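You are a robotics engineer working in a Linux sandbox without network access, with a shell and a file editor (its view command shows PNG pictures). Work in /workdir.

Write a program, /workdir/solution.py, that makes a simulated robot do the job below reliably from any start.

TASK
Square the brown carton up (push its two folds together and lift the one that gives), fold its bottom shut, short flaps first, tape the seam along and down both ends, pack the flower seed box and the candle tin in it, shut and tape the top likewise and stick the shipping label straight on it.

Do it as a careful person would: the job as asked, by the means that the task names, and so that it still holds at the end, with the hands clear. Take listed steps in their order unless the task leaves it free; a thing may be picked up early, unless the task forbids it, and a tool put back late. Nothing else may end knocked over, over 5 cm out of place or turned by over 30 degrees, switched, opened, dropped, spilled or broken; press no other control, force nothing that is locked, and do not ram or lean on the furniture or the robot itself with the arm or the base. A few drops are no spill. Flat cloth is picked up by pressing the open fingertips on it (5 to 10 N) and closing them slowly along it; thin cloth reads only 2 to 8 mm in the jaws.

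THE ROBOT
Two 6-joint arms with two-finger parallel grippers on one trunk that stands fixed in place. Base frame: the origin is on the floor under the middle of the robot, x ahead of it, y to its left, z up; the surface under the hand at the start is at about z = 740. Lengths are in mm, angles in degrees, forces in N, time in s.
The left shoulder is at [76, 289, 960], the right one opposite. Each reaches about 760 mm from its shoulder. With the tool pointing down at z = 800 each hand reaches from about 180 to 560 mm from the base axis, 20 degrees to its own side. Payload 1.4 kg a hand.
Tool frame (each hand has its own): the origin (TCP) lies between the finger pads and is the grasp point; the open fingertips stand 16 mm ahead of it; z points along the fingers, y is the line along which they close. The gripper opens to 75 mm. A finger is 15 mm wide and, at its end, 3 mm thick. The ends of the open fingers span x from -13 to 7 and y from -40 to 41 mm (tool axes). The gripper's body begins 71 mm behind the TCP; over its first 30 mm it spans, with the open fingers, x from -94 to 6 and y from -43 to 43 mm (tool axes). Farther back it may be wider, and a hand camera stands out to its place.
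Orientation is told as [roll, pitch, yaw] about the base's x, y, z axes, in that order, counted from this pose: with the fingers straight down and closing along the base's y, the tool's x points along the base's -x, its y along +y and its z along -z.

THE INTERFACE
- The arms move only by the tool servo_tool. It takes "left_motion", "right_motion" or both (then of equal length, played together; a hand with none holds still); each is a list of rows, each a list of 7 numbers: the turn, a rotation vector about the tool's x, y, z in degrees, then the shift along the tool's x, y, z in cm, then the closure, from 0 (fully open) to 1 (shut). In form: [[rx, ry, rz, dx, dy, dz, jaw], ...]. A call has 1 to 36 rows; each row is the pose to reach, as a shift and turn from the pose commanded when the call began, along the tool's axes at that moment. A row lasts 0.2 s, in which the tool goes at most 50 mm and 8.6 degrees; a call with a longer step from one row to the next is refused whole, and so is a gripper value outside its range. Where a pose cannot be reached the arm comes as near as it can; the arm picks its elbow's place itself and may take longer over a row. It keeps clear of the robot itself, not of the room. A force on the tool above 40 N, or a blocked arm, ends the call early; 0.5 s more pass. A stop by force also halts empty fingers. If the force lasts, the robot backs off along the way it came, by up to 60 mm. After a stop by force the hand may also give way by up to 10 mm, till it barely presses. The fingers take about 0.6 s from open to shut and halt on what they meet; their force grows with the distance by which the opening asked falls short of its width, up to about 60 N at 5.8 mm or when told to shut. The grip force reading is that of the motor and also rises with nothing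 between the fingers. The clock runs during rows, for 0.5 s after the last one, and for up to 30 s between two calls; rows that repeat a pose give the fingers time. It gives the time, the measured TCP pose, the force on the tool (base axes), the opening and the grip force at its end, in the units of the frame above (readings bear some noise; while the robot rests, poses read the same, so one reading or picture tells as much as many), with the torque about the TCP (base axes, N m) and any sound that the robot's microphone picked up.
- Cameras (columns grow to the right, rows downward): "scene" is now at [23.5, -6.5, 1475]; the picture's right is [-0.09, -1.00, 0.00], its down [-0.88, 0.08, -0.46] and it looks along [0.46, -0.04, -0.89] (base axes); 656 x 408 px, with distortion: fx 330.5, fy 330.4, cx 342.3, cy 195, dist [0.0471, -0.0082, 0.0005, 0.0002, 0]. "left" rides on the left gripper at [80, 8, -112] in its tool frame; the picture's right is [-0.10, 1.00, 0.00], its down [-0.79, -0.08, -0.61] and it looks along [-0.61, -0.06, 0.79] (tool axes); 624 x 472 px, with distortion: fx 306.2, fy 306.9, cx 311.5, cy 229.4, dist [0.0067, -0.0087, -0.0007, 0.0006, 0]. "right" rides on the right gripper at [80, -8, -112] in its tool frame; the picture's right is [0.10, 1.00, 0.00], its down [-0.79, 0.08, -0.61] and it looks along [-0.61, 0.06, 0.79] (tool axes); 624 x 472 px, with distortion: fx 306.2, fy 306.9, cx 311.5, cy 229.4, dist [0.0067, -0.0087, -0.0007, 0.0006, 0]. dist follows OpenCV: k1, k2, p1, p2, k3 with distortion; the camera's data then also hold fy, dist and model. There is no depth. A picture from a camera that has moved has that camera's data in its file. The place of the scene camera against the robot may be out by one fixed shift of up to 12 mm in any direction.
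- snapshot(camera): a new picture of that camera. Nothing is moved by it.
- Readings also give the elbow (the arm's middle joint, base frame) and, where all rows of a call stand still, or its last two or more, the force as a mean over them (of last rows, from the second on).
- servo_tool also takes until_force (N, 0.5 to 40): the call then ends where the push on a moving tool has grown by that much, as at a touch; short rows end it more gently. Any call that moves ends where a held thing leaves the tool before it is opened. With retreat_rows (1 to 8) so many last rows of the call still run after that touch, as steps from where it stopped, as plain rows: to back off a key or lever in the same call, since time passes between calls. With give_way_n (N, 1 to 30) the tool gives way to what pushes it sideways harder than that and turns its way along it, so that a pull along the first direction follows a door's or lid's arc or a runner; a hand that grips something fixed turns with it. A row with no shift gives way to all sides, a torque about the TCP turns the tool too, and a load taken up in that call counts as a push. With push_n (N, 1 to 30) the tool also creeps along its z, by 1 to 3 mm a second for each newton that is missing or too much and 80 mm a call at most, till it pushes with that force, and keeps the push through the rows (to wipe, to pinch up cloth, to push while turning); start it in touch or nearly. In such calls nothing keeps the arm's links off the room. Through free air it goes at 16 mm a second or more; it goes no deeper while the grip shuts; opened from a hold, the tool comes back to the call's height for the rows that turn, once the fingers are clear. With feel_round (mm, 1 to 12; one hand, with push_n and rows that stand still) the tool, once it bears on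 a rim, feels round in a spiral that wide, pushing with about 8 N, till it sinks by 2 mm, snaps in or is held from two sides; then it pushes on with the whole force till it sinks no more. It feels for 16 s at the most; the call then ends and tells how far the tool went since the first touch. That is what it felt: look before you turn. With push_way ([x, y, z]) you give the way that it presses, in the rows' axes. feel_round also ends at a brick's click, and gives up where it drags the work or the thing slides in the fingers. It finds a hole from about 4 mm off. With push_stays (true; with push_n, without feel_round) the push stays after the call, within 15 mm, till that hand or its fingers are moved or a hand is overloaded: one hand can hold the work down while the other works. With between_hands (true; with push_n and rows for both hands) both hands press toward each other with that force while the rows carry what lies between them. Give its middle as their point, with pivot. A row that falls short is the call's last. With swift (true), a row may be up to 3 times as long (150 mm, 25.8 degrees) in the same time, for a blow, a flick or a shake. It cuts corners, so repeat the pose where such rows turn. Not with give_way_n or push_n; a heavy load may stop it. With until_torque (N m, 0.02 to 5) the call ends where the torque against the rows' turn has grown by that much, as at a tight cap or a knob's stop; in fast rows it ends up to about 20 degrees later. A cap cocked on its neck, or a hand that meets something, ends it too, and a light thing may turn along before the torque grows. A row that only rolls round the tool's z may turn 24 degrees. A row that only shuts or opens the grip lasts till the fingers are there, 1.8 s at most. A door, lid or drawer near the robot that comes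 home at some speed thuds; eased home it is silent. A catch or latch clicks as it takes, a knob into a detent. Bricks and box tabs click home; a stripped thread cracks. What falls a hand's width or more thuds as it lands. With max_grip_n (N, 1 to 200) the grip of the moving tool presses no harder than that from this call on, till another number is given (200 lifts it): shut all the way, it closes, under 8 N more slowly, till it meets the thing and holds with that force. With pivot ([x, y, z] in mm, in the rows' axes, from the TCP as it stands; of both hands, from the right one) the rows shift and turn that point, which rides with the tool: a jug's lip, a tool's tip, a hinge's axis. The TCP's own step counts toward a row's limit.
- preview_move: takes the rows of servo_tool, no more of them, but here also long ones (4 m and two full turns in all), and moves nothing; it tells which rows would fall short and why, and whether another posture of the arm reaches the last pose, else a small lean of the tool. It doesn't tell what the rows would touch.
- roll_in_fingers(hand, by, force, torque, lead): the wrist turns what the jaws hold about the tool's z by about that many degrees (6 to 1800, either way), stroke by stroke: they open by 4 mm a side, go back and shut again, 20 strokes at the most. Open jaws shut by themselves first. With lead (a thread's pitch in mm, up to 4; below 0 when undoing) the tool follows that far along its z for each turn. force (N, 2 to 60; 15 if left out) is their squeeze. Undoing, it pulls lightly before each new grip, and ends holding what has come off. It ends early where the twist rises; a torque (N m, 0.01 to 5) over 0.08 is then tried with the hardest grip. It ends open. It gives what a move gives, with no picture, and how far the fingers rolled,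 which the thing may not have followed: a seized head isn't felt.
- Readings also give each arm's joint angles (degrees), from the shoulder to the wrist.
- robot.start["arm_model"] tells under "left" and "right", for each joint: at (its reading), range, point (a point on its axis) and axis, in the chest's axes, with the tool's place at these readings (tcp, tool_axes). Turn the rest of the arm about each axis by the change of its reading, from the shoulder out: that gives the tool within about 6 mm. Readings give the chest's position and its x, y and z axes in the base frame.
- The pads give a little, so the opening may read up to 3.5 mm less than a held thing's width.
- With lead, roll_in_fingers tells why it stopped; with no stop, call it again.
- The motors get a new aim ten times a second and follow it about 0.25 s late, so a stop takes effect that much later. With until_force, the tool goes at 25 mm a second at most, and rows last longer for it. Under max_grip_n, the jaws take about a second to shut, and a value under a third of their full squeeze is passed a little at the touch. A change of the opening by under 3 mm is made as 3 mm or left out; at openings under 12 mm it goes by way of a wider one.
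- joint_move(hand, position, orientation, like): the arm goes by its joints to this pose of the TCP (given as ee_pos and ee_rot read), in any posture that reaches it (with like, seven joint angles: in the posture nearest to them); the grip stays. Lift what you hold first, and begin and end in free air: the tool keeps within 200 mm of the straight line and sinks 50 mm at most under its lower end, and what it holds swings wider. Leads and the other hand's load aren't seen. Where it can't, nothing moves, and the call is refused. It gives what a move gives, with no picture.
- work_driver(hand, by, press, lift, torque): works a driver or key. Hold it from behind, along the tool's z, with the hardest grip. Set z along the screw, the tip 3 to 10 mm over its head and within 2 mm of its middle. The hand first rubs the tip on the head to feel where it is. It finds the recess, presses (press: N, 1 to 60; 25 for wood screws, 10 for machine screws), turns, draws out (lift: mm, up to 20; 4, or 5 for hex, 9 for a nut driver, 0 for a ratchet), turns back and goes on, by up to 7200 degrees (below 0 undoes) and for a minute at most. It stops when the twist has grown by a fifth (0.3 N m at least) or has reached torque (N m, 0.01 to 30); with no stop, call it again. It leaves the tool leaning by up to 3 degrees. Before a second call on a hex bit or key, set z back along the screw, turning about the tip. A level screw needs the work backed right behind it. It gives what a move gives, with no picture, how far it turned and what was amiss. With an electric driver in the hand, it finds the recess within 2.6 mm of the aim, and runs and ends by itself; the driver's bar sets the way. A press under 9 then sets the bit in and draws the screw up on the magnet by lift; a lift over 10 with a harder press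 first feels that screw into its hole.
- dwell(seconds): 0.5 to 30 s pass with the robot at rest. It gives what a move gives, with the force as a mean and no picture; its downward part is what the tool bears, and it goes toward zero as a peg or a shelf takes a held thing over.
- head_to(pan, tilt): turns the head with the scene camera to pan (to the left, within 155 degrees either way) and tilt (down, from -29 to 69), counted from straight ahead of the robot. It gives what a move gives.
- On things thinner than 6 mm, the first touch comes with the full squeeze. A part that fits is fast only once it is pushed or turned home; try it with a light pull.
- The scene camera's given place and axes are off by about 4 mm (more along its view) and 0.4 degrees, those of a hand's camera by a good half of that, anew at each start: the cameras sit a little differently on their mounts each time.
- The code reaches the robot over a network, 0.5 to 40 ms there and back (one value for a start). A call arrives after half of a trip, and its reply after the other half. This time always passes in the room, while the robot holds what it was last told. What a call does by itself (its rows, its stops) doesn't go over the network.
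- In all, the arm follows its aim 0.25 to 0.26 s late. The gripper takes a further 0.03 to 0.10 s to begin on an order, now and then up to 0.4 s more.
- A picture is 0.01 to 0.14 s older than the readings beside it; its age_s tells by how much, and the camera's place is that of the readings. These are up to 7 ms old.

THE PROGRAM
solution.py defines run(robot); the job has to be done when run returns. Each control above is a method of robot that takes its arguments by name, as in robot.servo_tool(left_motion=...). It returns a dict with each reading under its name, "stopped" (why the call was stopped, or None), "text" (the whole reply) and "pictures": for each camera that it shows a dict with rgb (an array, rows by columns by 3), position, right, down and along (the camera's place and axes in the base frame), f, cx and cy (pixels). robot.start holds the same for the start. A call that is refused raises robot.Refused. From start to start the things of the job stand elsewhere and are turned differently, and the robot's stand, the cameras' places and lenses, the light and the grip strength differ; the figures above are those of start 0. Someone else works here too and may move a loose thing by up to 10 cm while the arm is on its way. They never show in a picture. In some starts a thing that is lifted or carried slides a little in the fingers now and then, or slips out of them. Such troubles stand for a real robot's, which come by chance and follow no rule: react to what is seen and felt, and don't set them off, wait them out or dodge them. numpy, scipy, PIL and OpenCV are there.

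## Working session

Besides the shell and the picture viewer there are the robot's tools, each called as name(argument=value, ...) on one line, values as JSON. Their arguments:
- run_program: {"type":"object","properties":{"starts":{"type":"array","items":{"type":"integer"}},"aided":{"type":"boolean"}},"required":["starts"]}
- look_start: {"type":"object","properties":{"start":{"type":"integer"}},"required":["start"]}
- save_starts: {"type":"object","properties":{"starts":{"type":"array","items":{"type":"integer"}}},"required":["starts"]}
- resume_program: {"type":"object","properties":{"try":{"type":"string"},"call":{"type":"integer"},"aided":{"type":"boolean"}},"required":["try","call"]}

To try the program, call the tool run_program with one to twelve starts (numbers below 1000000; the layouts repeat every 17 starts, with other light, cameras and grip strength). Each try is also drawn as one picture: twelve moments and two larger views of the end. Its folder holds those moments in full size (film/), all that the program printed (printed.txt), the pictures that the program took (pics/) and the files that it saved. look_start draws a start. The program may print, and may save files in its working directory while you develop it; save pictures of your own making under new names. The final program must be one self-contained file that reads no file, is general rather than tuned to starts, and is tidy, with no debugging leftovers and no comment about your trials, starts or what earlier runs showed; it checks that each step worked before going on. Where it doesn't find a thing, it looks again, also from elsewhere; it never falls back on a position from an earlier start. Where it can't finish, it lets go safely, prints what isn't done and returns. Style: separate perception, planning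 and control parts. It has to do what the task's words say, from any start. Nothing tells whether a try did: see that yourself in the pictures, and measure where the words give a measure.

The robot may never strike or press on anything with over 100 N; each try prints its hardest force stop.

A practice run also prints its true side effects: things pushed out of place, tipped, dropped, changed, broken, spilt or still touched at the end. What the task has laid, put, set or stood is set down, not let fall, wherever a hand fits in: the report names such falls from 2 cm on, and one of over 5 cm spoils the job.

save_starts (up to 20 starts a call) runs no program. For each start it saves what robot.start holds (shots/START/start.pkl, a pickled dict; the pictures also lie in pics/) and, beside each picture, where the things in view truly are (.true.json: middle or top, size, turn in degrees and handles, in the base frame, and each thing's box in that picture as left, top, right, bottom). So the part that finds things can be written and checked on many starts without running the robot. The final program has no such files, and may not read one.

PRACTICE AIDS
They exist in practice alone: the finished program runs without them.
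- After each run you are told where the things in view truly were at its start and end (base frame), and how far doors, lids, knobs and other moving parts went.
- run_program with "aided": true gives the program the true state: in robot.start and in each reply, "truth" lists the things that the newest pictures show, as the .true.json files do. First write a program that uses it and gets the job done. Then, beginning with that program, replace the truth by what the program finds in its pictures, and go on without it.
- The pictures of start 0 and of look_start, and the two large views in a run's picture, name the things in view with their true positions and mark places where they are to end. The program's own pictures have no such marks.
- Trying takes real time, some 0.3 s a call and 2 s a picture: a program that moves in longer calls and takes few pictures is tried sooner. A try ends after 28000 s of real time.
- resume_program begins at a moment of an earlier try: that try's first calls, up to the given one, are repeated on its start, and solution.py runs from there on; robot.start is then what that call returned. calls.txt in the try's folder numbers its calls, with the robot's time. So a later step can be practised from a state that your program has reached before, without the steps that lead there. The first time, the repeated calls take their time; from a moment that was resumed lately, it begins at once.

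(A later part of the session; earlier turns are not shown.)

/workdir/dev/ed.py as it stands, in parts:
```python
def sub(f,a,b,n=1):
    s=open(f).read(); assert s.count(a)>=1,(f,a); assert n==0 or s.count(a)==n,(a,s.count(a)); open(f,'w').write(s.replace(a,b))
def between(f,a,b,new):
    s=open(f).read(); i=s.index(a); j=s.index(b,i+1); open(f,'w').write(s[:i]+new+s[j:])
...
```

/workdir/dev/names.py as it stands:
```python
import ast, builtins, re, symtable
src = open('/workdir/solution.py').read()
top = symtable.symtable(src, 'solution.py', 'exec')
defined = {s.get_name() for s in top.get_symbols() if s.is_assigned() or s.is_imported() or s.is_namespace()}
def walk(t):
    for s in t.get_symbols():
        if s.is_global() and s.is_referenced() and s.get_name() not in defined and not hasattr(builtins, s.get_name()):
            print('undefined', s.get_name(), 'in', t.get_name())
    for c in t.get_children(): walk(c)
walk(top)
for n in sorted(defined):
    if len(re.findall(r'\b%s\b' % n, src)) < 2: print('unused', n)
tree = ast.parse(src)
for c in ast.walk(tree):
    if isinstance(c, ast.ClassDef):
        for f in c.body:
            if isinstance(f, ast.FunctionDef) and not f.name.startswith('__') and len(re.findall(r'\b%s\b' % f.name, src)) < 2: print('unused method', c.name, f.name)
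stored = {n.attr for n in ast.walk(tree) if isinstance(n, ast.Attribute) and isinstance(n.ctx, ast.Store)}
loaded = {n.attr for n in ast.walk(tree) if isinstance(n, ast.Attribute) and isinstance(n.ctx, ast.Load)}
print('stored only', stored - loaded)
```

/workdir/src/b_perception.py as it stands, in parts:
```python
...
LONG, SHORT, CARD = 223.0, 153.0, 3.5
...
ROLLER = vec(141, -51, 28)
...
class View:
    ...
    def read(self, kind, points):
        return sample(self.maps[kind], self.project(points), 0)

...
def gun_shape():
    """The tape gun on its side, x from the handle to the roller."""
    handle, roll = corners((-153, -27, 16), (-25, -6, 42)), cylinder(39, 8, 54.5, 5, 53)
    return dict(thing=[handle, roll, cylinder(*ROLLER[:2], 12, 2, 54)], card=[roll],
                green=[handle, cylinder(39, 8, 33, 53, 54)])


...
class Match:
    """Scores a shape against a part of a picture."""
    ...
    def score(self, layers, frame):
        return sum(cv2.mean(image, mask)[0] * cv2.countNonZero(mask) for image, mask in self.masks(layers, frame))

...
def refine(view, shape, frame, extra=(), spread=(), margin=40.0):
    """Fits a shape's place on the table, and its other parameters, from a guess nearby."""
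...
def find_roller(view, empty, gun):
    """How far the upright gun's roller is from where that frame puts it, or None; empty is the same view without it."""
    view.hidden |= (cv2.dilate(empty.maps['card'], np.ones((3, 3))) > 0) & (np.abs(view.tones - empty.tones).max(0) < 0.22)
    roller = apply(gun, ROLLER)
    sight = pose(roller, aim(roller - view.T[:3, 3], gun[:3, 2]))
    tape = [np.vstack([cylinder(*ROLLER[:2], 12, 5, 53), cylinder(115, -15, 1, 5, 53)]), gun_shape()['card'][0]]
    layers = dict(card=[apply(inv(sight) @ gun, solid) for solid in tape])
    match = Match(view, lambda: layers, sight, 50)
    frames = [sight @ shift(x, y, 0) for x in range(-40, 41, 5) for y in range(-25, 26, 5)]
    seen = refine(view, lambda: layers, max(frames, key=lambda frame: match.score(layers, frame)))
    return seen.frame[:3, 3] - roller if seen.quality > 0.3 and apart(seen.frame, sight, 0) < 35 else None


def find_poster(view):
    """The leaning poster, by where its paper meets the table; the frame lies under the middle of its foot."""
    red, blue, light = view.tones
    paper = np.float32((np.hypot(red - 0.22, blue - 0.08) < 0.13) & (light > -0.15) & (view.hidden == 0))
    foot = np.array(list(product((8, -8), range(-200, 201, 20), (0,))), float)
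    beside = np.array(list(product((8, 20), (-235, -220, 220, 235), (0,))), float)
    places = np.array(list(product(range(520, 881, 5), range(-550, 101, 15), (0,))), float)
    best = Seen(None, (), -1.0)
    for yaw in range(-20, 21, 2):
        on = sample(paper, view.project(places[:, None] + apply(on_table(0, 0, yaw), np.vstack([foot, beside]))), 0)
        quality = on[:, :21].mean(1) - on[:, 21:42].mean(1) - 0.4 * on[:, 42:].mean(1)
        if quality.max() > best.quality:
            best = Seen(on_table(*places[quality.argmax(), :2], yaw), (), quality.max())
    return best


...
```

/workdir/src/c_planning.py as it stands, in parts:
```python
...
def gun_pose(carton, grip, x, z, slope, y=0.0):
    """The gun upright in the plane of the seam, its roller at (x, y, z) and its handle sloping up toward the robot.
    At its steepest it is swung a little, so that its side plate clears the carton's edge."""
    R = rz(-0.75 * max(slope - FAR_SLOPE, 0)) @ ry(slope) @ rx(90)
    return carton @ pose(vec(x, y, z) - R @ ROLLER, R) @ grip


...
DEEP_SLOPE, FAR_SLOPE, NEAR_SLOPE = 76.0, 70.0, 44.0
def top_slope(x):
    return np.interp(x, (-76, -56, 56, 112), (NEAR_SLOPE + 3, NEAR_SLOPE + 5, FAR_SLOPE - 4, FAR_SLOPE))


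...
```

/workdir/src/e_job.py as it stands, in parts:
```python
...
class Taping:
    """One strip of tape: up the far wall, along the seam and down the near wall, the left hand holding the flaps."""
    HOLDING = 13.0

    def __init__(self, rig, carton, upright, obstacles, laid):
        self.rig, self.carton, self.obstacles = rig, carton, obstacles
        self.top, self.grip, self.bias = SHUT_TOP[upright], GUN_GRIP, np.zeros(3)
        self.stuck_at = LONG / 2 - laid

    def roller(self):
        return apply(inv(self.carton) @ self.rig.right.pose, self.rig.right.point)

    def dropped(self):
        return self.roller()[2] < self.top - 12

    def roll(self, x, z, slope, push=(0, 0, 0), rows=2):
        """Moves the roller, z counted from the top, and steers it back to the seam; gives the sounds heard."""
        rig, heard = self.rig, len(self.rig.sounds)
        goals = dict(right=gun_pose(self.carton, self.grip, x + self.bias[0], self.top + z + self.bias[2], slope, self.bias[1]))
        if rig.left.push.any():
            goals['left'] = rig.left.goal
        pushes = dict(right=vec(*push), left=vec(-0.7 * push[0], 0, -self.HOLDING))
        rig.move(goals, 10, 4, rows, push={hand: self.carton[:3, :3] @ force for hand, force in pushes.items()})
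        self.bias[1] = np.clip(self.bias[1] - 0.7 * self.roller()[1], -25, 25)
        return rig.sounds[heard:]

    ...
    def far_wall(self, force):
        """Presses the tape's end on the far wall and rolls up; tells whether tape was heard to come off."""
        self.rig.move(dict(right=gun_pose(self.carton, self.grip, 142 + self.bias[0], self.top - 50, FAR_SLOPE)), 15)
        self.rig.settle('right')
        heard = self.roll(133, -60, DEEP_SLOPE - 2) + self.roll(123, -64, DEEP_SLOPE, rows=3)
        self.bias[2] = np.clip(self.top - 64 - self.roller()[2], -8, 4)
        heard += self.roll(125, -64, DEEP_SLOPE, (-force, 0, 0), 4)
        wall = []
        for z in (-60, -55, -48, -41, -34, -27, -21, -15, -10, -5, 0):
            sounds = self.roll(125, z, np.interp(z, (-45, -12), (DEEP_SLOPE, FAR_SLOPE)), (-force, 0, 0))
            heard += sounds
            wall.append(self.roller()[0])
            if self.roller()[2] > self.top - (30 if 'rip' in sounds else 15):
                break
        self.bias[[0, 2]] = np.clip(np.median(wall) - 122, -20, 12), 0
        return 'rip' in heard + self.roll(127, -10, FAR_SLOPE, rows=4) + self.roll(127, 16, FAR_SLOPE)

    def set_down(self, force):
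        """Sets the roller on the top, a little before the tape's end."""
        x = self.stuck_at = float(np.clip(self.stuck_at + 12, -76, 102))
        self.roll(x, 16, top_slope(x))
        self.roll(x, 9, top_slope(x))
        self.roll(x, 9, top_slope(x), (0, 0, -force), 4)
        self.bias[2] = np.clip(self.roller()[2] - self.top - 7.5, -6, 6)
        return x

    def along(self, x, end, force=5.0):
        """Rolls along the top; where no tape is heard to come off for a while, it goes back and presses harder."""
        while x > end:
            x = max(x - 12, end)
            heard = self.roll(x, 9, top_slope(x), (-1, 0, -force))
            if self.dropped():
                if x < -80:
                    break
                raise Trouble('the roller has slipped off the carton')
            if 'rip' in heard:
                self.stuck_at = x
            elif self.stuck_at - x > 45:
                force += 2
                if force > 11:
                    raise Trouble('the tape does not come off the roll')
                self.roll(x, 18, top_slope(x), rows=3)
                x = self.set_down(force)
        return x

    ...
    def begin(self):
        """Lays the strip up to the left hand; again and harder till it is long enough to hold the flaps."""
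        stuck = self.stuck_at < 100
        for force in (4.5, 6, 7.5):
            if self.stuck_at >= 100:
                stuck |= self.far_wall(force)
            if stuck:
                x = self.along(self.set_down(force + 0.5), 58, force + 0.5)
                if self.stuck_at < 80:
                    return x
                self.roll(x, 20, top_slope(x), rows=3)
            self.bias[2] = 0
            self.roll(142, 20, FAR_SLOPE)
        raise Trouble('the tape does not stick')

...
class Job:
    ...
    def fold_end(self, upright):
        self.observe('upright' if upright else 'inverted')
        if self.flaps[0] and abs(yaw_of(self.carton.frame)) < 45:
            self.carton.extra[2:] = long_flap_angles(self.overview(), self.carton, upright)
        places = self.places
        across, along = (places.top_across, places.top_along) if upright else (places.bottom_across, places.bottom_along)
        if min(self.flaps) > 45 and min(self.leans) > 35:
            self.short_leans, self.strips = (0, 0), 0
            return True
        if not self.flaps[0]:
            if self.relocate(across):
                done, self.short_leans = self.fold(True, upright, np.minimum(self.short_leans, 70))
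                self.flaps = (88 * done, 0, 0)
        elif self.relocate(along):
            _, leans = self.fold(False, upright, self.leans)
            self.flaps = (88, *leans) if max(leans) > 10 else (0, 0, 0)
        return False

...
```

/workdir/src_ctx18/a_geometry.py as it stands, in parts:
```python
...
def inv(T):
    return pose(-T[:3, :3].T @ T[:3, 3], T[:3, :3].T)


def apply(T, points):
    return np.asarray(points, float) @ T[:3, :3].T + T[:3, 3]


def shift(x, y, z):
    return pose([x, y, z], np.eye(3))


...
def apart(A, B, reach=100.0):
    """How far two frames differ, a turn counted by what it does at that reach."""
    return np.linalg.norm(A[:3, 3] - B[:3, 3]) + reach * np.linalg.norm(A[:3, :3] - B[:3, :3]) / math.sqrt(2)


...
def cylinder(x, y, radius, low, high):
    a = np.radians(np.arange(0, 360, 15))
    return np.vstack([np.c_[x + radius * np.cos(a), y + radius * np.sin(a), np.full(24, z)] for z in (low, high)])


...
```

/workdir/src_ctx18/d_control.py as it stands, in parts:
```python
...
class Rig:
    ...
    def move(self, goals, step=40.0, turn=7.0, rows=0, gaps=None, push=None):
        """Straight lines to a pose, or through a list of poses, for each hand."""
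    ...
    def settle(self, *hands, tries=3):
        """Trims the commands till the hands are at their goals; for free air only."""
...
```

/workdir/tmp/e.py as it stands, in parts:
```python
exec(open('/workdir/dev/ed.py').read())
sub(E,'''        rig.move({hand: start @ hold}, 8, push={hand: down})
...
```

```bash
cd /workdir && python3 - <<'E'
exec(open('dev/ed.py').read())
sub(E,'''    """One strip of tape: up the far wall, along the seam and down the near wall, the left hand holding the flaps."""
    HOLDING = 13.0
''','''    """One strip of tape: up the far wall, along the seam and down the near wall, the left hand holding the flaps.

    A pressed gun gives way to the left, so the roller's track lies a little right of the seam.
    """
    HOLDING = 13.0
    TRACKS = (-6, -16, 4, -20)
''')
sub(E,'''        self.stuck_at = LONG / 2 - laid
''','''        self.stuck_at, self.tracks = LONG / 2 - laid, deque(self.TRACKS)
''')
sub(E,'''        rig, heard = self.rig, len(self.rig.sounds)
        goals = dict(right=gun_pose(self.carton, self.grip, x + self.bias[0], self.top + z + self.bias[2], slope, self.bias[1]))
''','''        rig, heard, track = self.rig, len(self.rig.sounds), self.tracks[0]
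        goals = dict(right=gun_pose(self.carton, self.grip, x + self.bias[0], self.top + z + self.bias[2], slope, track + self.bias[1]))
''')
sub(E,'steers it back to the seam','steers it back to its track')
sub(E,'self.bias[1] - 0.7 * self.roller()[1], -25, 25)','self.bias[1] + 0.7 * (track - self.roller()[1]), -25, 25)')
sub(E,'''        """Presses the tape's end on the far wall and rolls up; tells whether tape was heard to come off."""
        self.rig.move(dict(right=gun_pose(self.carton, self.grip, 142 + self.bias[0], self.top - 50, FAR_SLOPE)), 15)
        self.rig.settle('right')
        heard = self.roll(133, -60, DEEP_SLOPE - 2) + self.roll(123, -64, DEEP_SLOPE, rows=3)
        self.bias[2] = np.clip(self.top - 64 - self.roller()[2], -8, 4)
        heard += self.roll(125, -64, DEEP_SLOPE, (-force, 0, 0), 4)
        wall = []
        for z in (-60, -55, -48, -41, -34, -27, -21, -15, -10, -5, 0):
            sounds = self.roll(125, z, np.interp(z, (-45, -12), (DEEP_SLOPE, FAR_SLOPE)), (-force, 0, 0))
            heard += sounds
            wall.append(self.roller()[0])
            if self.roller()[2] > self.top - (30 if 'rip' in sounds else 15):
                break
        self.bias[[0, 2]] = np.clip(np.median(wall) - 122, -20, 12), 0
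        return 'rip' in heard + self.roll(127, -10, FAR_SLOPE, rows=4) + self.roll(127, 16, FAR_SLOPE)
''','''        """Presses the tape's end on the far wall and rolls up."""
        self.rig.move(dict(right=gun_pose(self.carton, self.grip, 142 + self.bias[0], self.top - 50, FAR_SLOPE, self.tracks[0])), 15)
        self.rig.settle('right')
        self.roll(133, -60, DEEP_SLOPE - 2)
        self.roll(123, -64, DEEP_SLOPE, rows=3)
        self.bias[2] = np.clip(self.top - 64 - self.roller()[2], -8, 4)
        self.roll(125, -64, DEEP_SLOPE, (-force, 0, 0), 4)
        wall = []
        for z in (-60, -55, -48, -41, -34, -27, -21, -15, -10, -5, 0):
            heard = self.roll(125, z, np.interp(z, (-45, -12), (DEEP_SLOPE, FAR_SLOPE)), (-force, 0, 0))
            wall.append(self.roller()[0])
            if self.roller()[2] > self.top - (30 if 'rip' in heard else 15):
                break
        self.bias[[0, 2]] = np.clip(np.median(wall) - 122, -20, 12), 0
        self.roll(127, -10, FAR_SLOPE, rows=4)
        self.roll(127, 16, FAR_SLOPE)
''')
sub(E,'''        x = self.stuck_at = float(np.clip(self.stuck_at + 12, -76, 102))
        self.roll(x, 16, top_slope(x))
        self.roll(x, 9, top_slope(x))
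        self.roll(x, 9, top_slope(x), (0, 0, -force), 4)
''','''        before = float(np.clip(self.stuck_at + 12, -76, 124))
        x = min(before, 102)
        heard = self.roll(x, 16, top_slope(x)) + self.roll(x, 9, top_slope(x)) + self.roll(x, 9, top_slope(x), (0, 0, -force), 4)
        self.stuck_at = x if 'rip' in heard else before
''')
sub(E,'it goes back and presses harder."""','it goes back and presses harder on another track."""')
sub(E,'''                self.roll(x, 18, top_slope(x), rows=3)
                x = self.set_down(force)''','''                self.roll(x, 18, top_slope(x), rows=3)
                self.tracks.rotate(-1)
                x = self.set_down(force)''')
sub(E,'''        stuck = self.stuck_at < 100
        for force in (4.5, 6, 7.5):
            if self.stuck_at >= 100:
                stuck |= self.far_wall(force)
            if stuck:
''','''        for force in (4.5, 6, 7.5):
            if self.stuck_at > 104:
                self.far_wall(force)
            if 'rip' in self.rig.sounds:
''')
sub(E,'''            self.bias[2] = 0
            self.roll(142, 20, FAR_SLOPE)''','''            self.bias[2] = 0
            self.tracks.rotate(-1)
            self.roll(142, 20, FAR_SLOPE)''')
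sub(E,'''            self.short_leans, self.strips = (0, 0), 0
''','''            self.short_leans, self.strips, self.rig.sounds = (0, 0), 0, []
''')
between(B,'    tape = [np.vstack([cylinder(*ROLLER[:2], 12, 5, 53)','def find_poster','''    end, band, roll = (apply(inv(sight) @ gun, solid)
                       for solid in (cylinder(*ROLLER[:2], 12, 5, 53), cylinder(115, -15, 1, 5, 53), *gun_shape()['card']))
    tape = dict(card=[np.vstack([end, band]), roll])
    match = Match(view, lambda: tape, sight, 50)
    whole = max((sight @ shift(x, y, 0) for x in range(-40, 41, 5) for y in range(-25, 26, 5)), key=lambda frame: match.score(tape, frame))
    found = max((whole @ shift(x, y, 0) for x in range(-12, 13) for y in range(-12, 13, 2)),
                key=lambda frame: match.score(dict(card=[end]), frame) + 0.05 * match.score(tape, frame))
    return found[:3, 3] - roller if refine(view, lambda: tape, whole).quality > 0.18 and apart(found, sight) < 38 else None


''')
E
head -22 src/a_geometry.py; python3 -u tmp/t.py | head -3; sed -n '/== step 7/,/== step 8/p' runs/136_start201/log.txt | grep -B12 -A3 STOP | cut -c1-330;  sed -n '/== step 7/,/== step 8/p' runs/134_start181/log.txt | grep -B8 -A3 STOP | cut -c1-330; sed -n 3,68p src/e_job.py; grep -n "def square" -A23 src/e_job.py
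```

```text
"""Makes up a flat carton, packs it, tapes it shut and labels it, with two arms.

The parts: geometry, perception, planning, control, and the job itself. Lengths are in mm, angles in
degrees, forces in N. A frame or pose is a 4 x 4 matrix in the robot's base frame.
"""
import copy
import math
import re
from contextlib import suppress
from functools import cached_property
from itertools import product

import cv2
import numpy as np
from scipy import ndimage
from scipy.optimize import least_squares, minimize
from scipy.spatial.transform import Rotation

# ======================================================================================== geometry

TABLE = 740.0
HANDS = ('left', 'right')
true [2, 0, -11, 4, -6, 4, -3, -3, 9, 9, -6, -7, 13]
old 0 [ 4.   5.3  0.1  5.3 -1.8  4.2  3.2  2.9  2.3  3.6  1.6  2.3  9.1] 3.3 2.6 2
new 0.05 [ 4.   6.3  0.1  5.3 -1.8  4.2  3.2  2.9  2.3  2.6  1.6  2.3  8.1] 3.2 2.5 2
225 267s == step 7 square the carton up
225 267s find carton [ 436.1 -116.4  -87.9] [] q0.97
225 267s observe flat
227 280s held_up -5,3,-4
229 283s held_up -3,3,-4
234 285s    pic w=2 c[439, -116, 742] y-87 t0
234 285s   refit q0.97 d2
236 286s play TOUCH [-1.2  1.7 -0.2] [ 0.2 -1.7  8.2]
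238 288s play TOUCH [-2.2  0.8  0.4] [1.2 2.8 8.7]
248 295s STOP stopped in row 5 (right hand): the force on the tool passed its limit at 40 N (the readings are from after the stop); the commanded pose is now the me ('left', '433,6,758', '-46,0,15', 'F', '-1,3,2', 'q', '24,49,0,106,-8,56,49') ('right', '455,-346,861', '42,-10,-6', 'F', '0,-2,0', 'q', '-21,44,0,80,61,48,-21')
249 296s RESYNC left
250 296s RESYNC right
250 296s !! trouble: stopped in row 5 (right hand): the force on the tool passed its limit at 40 N (the readings are from after the stop)
209 280s == step 7 square the carton up
209 280s find carton [ 398.2 -120.6  -90.6] [] q0.97
209 280s observe flat
211 291s held_up -1,0,-1
213 294s held_up -1,2,1
220 297s   refit q0.97 d2
222 298s play TOUCH [-2.1  2.  -0.9] [-0.3 -2.9  7.7]
224 300s STOP stopped in row 4 (left hand): the force on the tool passed its limit at 40 N (the readings are from after the stop); the commanded pose is now the mea ('left', '384,10,751', '-44,0,23', 'F', '0,0,0', 'q', '28,43,0,123,-23,64,59') ('right', '402,-399,762', '47,-3,-12', 'F', '0,0,-1', 'q', '-32,58,0,84,57,46,-29')
225 300s RESYNC left
226 301s RESYNC right
226 301s !! trouble: stopped in row 4 (left hand): the force on the tool passed its limit at 40 N (the readings are from after the stop)
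class Squaring:
    """Opens the flat carton to a tube: the left fingertip stops one fold, the notch between the right ones takes the other."""
    NOTCH = 7.0

    def __init__(self, rig, flat, corner, style):
        self.rig, self.flat, self.style, self.along = rig, flat, style, flat[:3, 0]
        self.corner = corner if corner > 3 else 0.0
        self.gaps = dict(left=0, right=28 if self.corner else self.NOTCH)

    def stop(self, u, z):
        return stop_pose(self.flat, u, z, self.style)

    def at_fold(self, z):
        return shift(0, 0, z) @ arc_pose(self.flat, self.corner, 151, 0)

    def ready(self, z):
        right = self.at_fold(10 + z) if self.corner else lift_pose(self.flat, 272 + z / 8, 12 + z)
        return dict(left=self.stop(-127 - z / 8, 12 + z), right=right)

    def squeeze(self, right, force, down=(4, 0), **how):
        push = {hand: SIDE[hand] * force * self.along - weight * Z for hand, weight in zip(HANDS, down)}
        self.rig.move(dict(left=self.stop(-113, 1), right=right), push=push, **how)

    def check_caught(self, within):
        if (self.rig.right.lag - self.rig.left.lag) @ self.along > within:
            raise Trouble('the fingertips have missed a fold')

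    def push_folds(self, force):
        """A fold that lies on the table is taken from the side, one that has risen already from above."""
        rig, flat = self.rig, self.flat
        if self.corner:
            rig.move(dict(left=self.stop(-127, 0), right=self.at_fold(-11)), 3, push=dict(left=-2 * Z))
            self.squeeze(self.at_fold(-9), 2, (4, 1), rows=6)
            self.squeeze(self.at_fold(-2), 2, (4, 1), rows=6, gaps=dict(right=self.NOTCH + 2))
            self.check_caught(12)
        else:
            rig.move(dict(left=self.stop(-127, 0), right=lift_pose(flat, 270, -1)), 3, push=dict(left=-2 * Z, right=-1 * Z))
            self.squeeze(lift_pose(flat, 264, -1), 6, (4, 2), rows=6)
            self.squeeze(lift_pose(flat, 264, 10), force, (0.35 * force, 0), rows=4)
            self.check_caught(22)

    def lift(self):
        """Lifts the fold till the tube leans past square, and bears down on it so that it does not slide without the stop."""
        rig, flat = self.rig, self.flat
        for angle, force in ((12, 12), (25, 6), (45, 3), (70, 1), (90, 0)):
            if angle > self.corner + 9:
                self.squeeze(arc_pose(flat, angle, np.interp(angle, (45, 90), (150, 143))), force, step=10)
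        for angle, force in ((95, 4), (free_lean(self.style), 8)):
            rig.move(dict(right=arc_pose(flat, angle, 141, 6)), rows=3, push=dict(right=-force * Z))
        if rig.right.lag[2] > 6:
            rig.move(dict(right=[arc_pose(flat, angle, 135) for angle in (85, 65, 45, 25)]), 10, push=dict(right=0 * Z))
            raise Trouble('the fold has slipped from the fingertips')

    def bend_over(self):
        """Takes the stop away and holds the tube well past square for a while, as its creases spring back."""
        rig, flat = self.rig, self.flat
        rig.move(dict(left=self.stop(-113, 2)), push=dict(left=0 * Z))
        rig.move(dict(left=self.stop(-150, 3), right=arc_pose(flat, 110, 143)), 8, rows=5, push=dict(right=-6 * Z))
        rig.move(dict(left=[self.stop(-190, 90), self.stop(-260, 150)]), 25)
        for angle, force in ((125, 4), (137, 3)):
            rig.move(dict(right=arc_pose(flat, angle, 143)), 8, push=dict(right=-force * Z))
        rig.dwell(17)
        rig.move(dict(right=[arc_pose(flat, angle, 143) for angle in (130, 115, 100, 90)]), 10, push=dict(right=-1 * Z))
        rig.move(dict(right=[arc_pose(flat, 80, 170), lift_pose(flat, 200, 200)]), 10, push=dict(right=0 * Z))


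582:    def square(self):
583-        self.observe('flat', 'lying')
584-        if self.squarings and (self.state == 'flat' or self.carton.quality < 0.8):
585-            self.observe('ajar', 'lying')
586-        flat, corner = (self.carton.frame, 0.0) if self.state == 'flat' else (self.carton.frame @ spin(-90), self.carton.extra[0])
587-        if corner > 80:
588-            self.state = 'lying'
589-            return True
590-        if corner < 50 and not self.ready_to_square(flat):
591-            self.drag_flat(flat, SHORT * sincos(corner)[0])
592-            return False
593-        squaring = Squaring(self.rig, flat, corner, plan_stop(self.rig.left, flat, self.at_table()))
594-        for hand, ready in squaring.ready(45).items():
595-            self.go(hand, ready, squaring.gaps[hand])
596-        self.rig.move(squaring.ready(0), 15)
597-        self.rig.settle(*HANDS)
598-        self.confirm()
599-        self.squarings += 1
600-        squaring.push_folds(15 if self.squarings == 1 else 19)
601-        squaring.lift()
602-        self.state, self.carton.frame = 'lying', flat @ spin(90)
603-        squaring.bend_over()
604-        return False
605-Traceback (most recent call last):
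  File "/workdir/tmp/t.py", line 31, in <module>
    print(name,W,e,np.nanmean(e).round(1),np.nanstd(e).round(1),round(time.time()-t))
    ~~~~~^^^^^^^^^^^^^^^^^^^^^^^^^^^^^^^^^^^^^^^^^^^^^^^^^^^^^^^^^^^^^^^^^^^^^^^^^^^^
BrokenPipeError: [Errno 32] Broken pipe
```

```bash
cd /workdir && sed -i 's/^from contextlib import suppress/from collections import deque\nfrom contextlib import suppress/' src/a_geometry.py && cat dev/x_sync.py; awk 'length>140{print FILENAME": "FNR}' src/*.py; dev/mk.sh final; python3 dev/names.py; dev/mk.sh 16 "" 134_start184/state15.pkl dev/x_roll.py
```

```text
def fixup(job):
    job.rig.take(job.rig.robot.start); job.view = None
    for h in HANDS: job.rig.resync(h, False); job.rig.arm[h].gap = job.rig.arm[h].width
    job.flaps = (88, 48, 48)
stored only set()
```

resume_program(try="134_start184", call=1007, aided=true)

```text
start 184: the program ran to its end; ended at 1165 s after 189 calls; force stops 0; side effects: none; picture: runs/137_start184/film.png
truly, at the start (base frame, mm): flower seed box middle [502.0, 65.0, 760.0], turned -51.0 degrees; brown carton inside top [506.0, -318.0, 818.0], turned -115.0 degrees; candle tin middle [425.0, -84.0, 761.0], turned -43.0 degrees; shipping label middle [657.0, 19.0, 815.0], turned -95.0 degrees; brown carton front bottom flap middle [466.0, -300.0, 742.0], turned to 0.0 degrees (shut 90.0, open 0.0); brown carton left bottom flap middle [484.0, -270.0, 748.0], turned to 0.0 degrees (shut 90.0, open 0.0); brown carton back bottom flap middle [404.0, -436.0, 751.0], turned to 0.0 degrees (shut 90.0, open 0.0); brown carton right bottom flap middle [393.0, -470.0, 744.0], turned to -0.0 degrees (shut 90.0, open 0.0); brown carton left wall middle [561.0, -305.0, 748.0],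 turned to 2.0 degrees (shut 90.0, open 0.0); brown carton back wall middle [484.0, -473.0, 751.0], turned to 178.0 degrees (shut 90.0, open 0.0); spare tape roll middle [485.0, 255.0, 764.0], turned -90.0 degrees; brown carton left top flap middle [639.0, -340.0, 748.0], turned to 0.0 degrees (shut 90.0, open 0.0); brown carton front top flap middle [628.0, -374.0, 742.0], turned to 0.0 degrees (shut 90.0, open 0.0); brown carton back top flap middle [565.0, -510.0, 751.0], turned to 0.0 degrees (shut 90.0, open 0.0)
truly, at the end (base frame, mm): shipping label middle [657.0, 19.0, 815.0], turned -95.0 degrees; spare tape roll middle [485.0, 255.0, 764.0], turned -90.0 degrees; brown carton back wall middle [407.0, -34.0, 792.0], turned to 92.6 degrees (shut 90.0, open 0.0); brown carton right wall middle [320.0, -134.0, 792.0], turned to 87.4 degrees (shut 90.0, open 0.0); brown carton right top flap middle [357.0, -124.0, 839.0], turned to 90.1 degrees (shut 90.0, open 0.0)
truly, parts that move: brown carton front bottom flap turns from 90 (shut) to 0 (open) degrees: 0 at the start, 0 to 90 on the way, 90 at the end; brown carton left bottom flap turns from 90 (shut) to 0 (open) degrees: 0 at the start, 0 to 89.7 on the way, 89.7 at the end; brown carton back bottom flap turns from 90 (shut) to 0 (open) degrees: 0 at the start, 0 to 90 on the way, 90 at the end; brown carton right bottom flap turns from 90 (shut) to 0 (open) degrees: -0 at the start, -0 to 89.7 on the way, 89.7 at the end; brown carton left wall turns from 90 (shut) to 0 (open) degrees: 2 at the start, 2 to 87.4 on the way, 87.4 at the end; brown carton back wall turns from 90 (shut) to 0 (open) degrees: 178 at the start, 92.6 to 178 on the way, 92.6 at the end; brown carton left top flap turns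 from 90 (shut) to 0 (open) degrees: 0 at the start, 0 to 90.1 on the way, 90.1 at the end; brown carton front top flap turns from 90 (shut) to 0 (open) degrees: 0 at the start, 0 to 90.3 on the way, 90.3 at the end
[15:1007] end [1196, 1165.0]
```

```bash
cd /workdir && cp -r src src_ctx19 && cat dev/mk.sh && ls && wc -l src/*
```

```text
#!/bin/bash
# mk.sh last verbose_steps(comma list) [resume pkl] [extra.py] | mk.sh final
cd /workdir
if [ "$1" = final ]; then cat src/[a-e]_*.py > solution.py; else
(cat src/[a-e]_*.py; echo "LAST, VERBOSE, RESUME = $1, [$2], '/workdir/runs/$3'"; cat dev/wrap.py $4) > solution.py; fi
python3 -m py_compile solution.py; python3 -m pyflakes solution.py 2>/dev/null | head
__pycache__
dev
pics
runs
shots
solution.py
src
src_ctx12
src_ctx15
src_ctx17
src_ctx18
src_ctx19
start0
tmp
   261 src/a_geometry.py
   642 src/b_perception.py
   610 src/c_planning.py
   254 src/d_control.py
  1078 src/e_job.py
  2845 total
```

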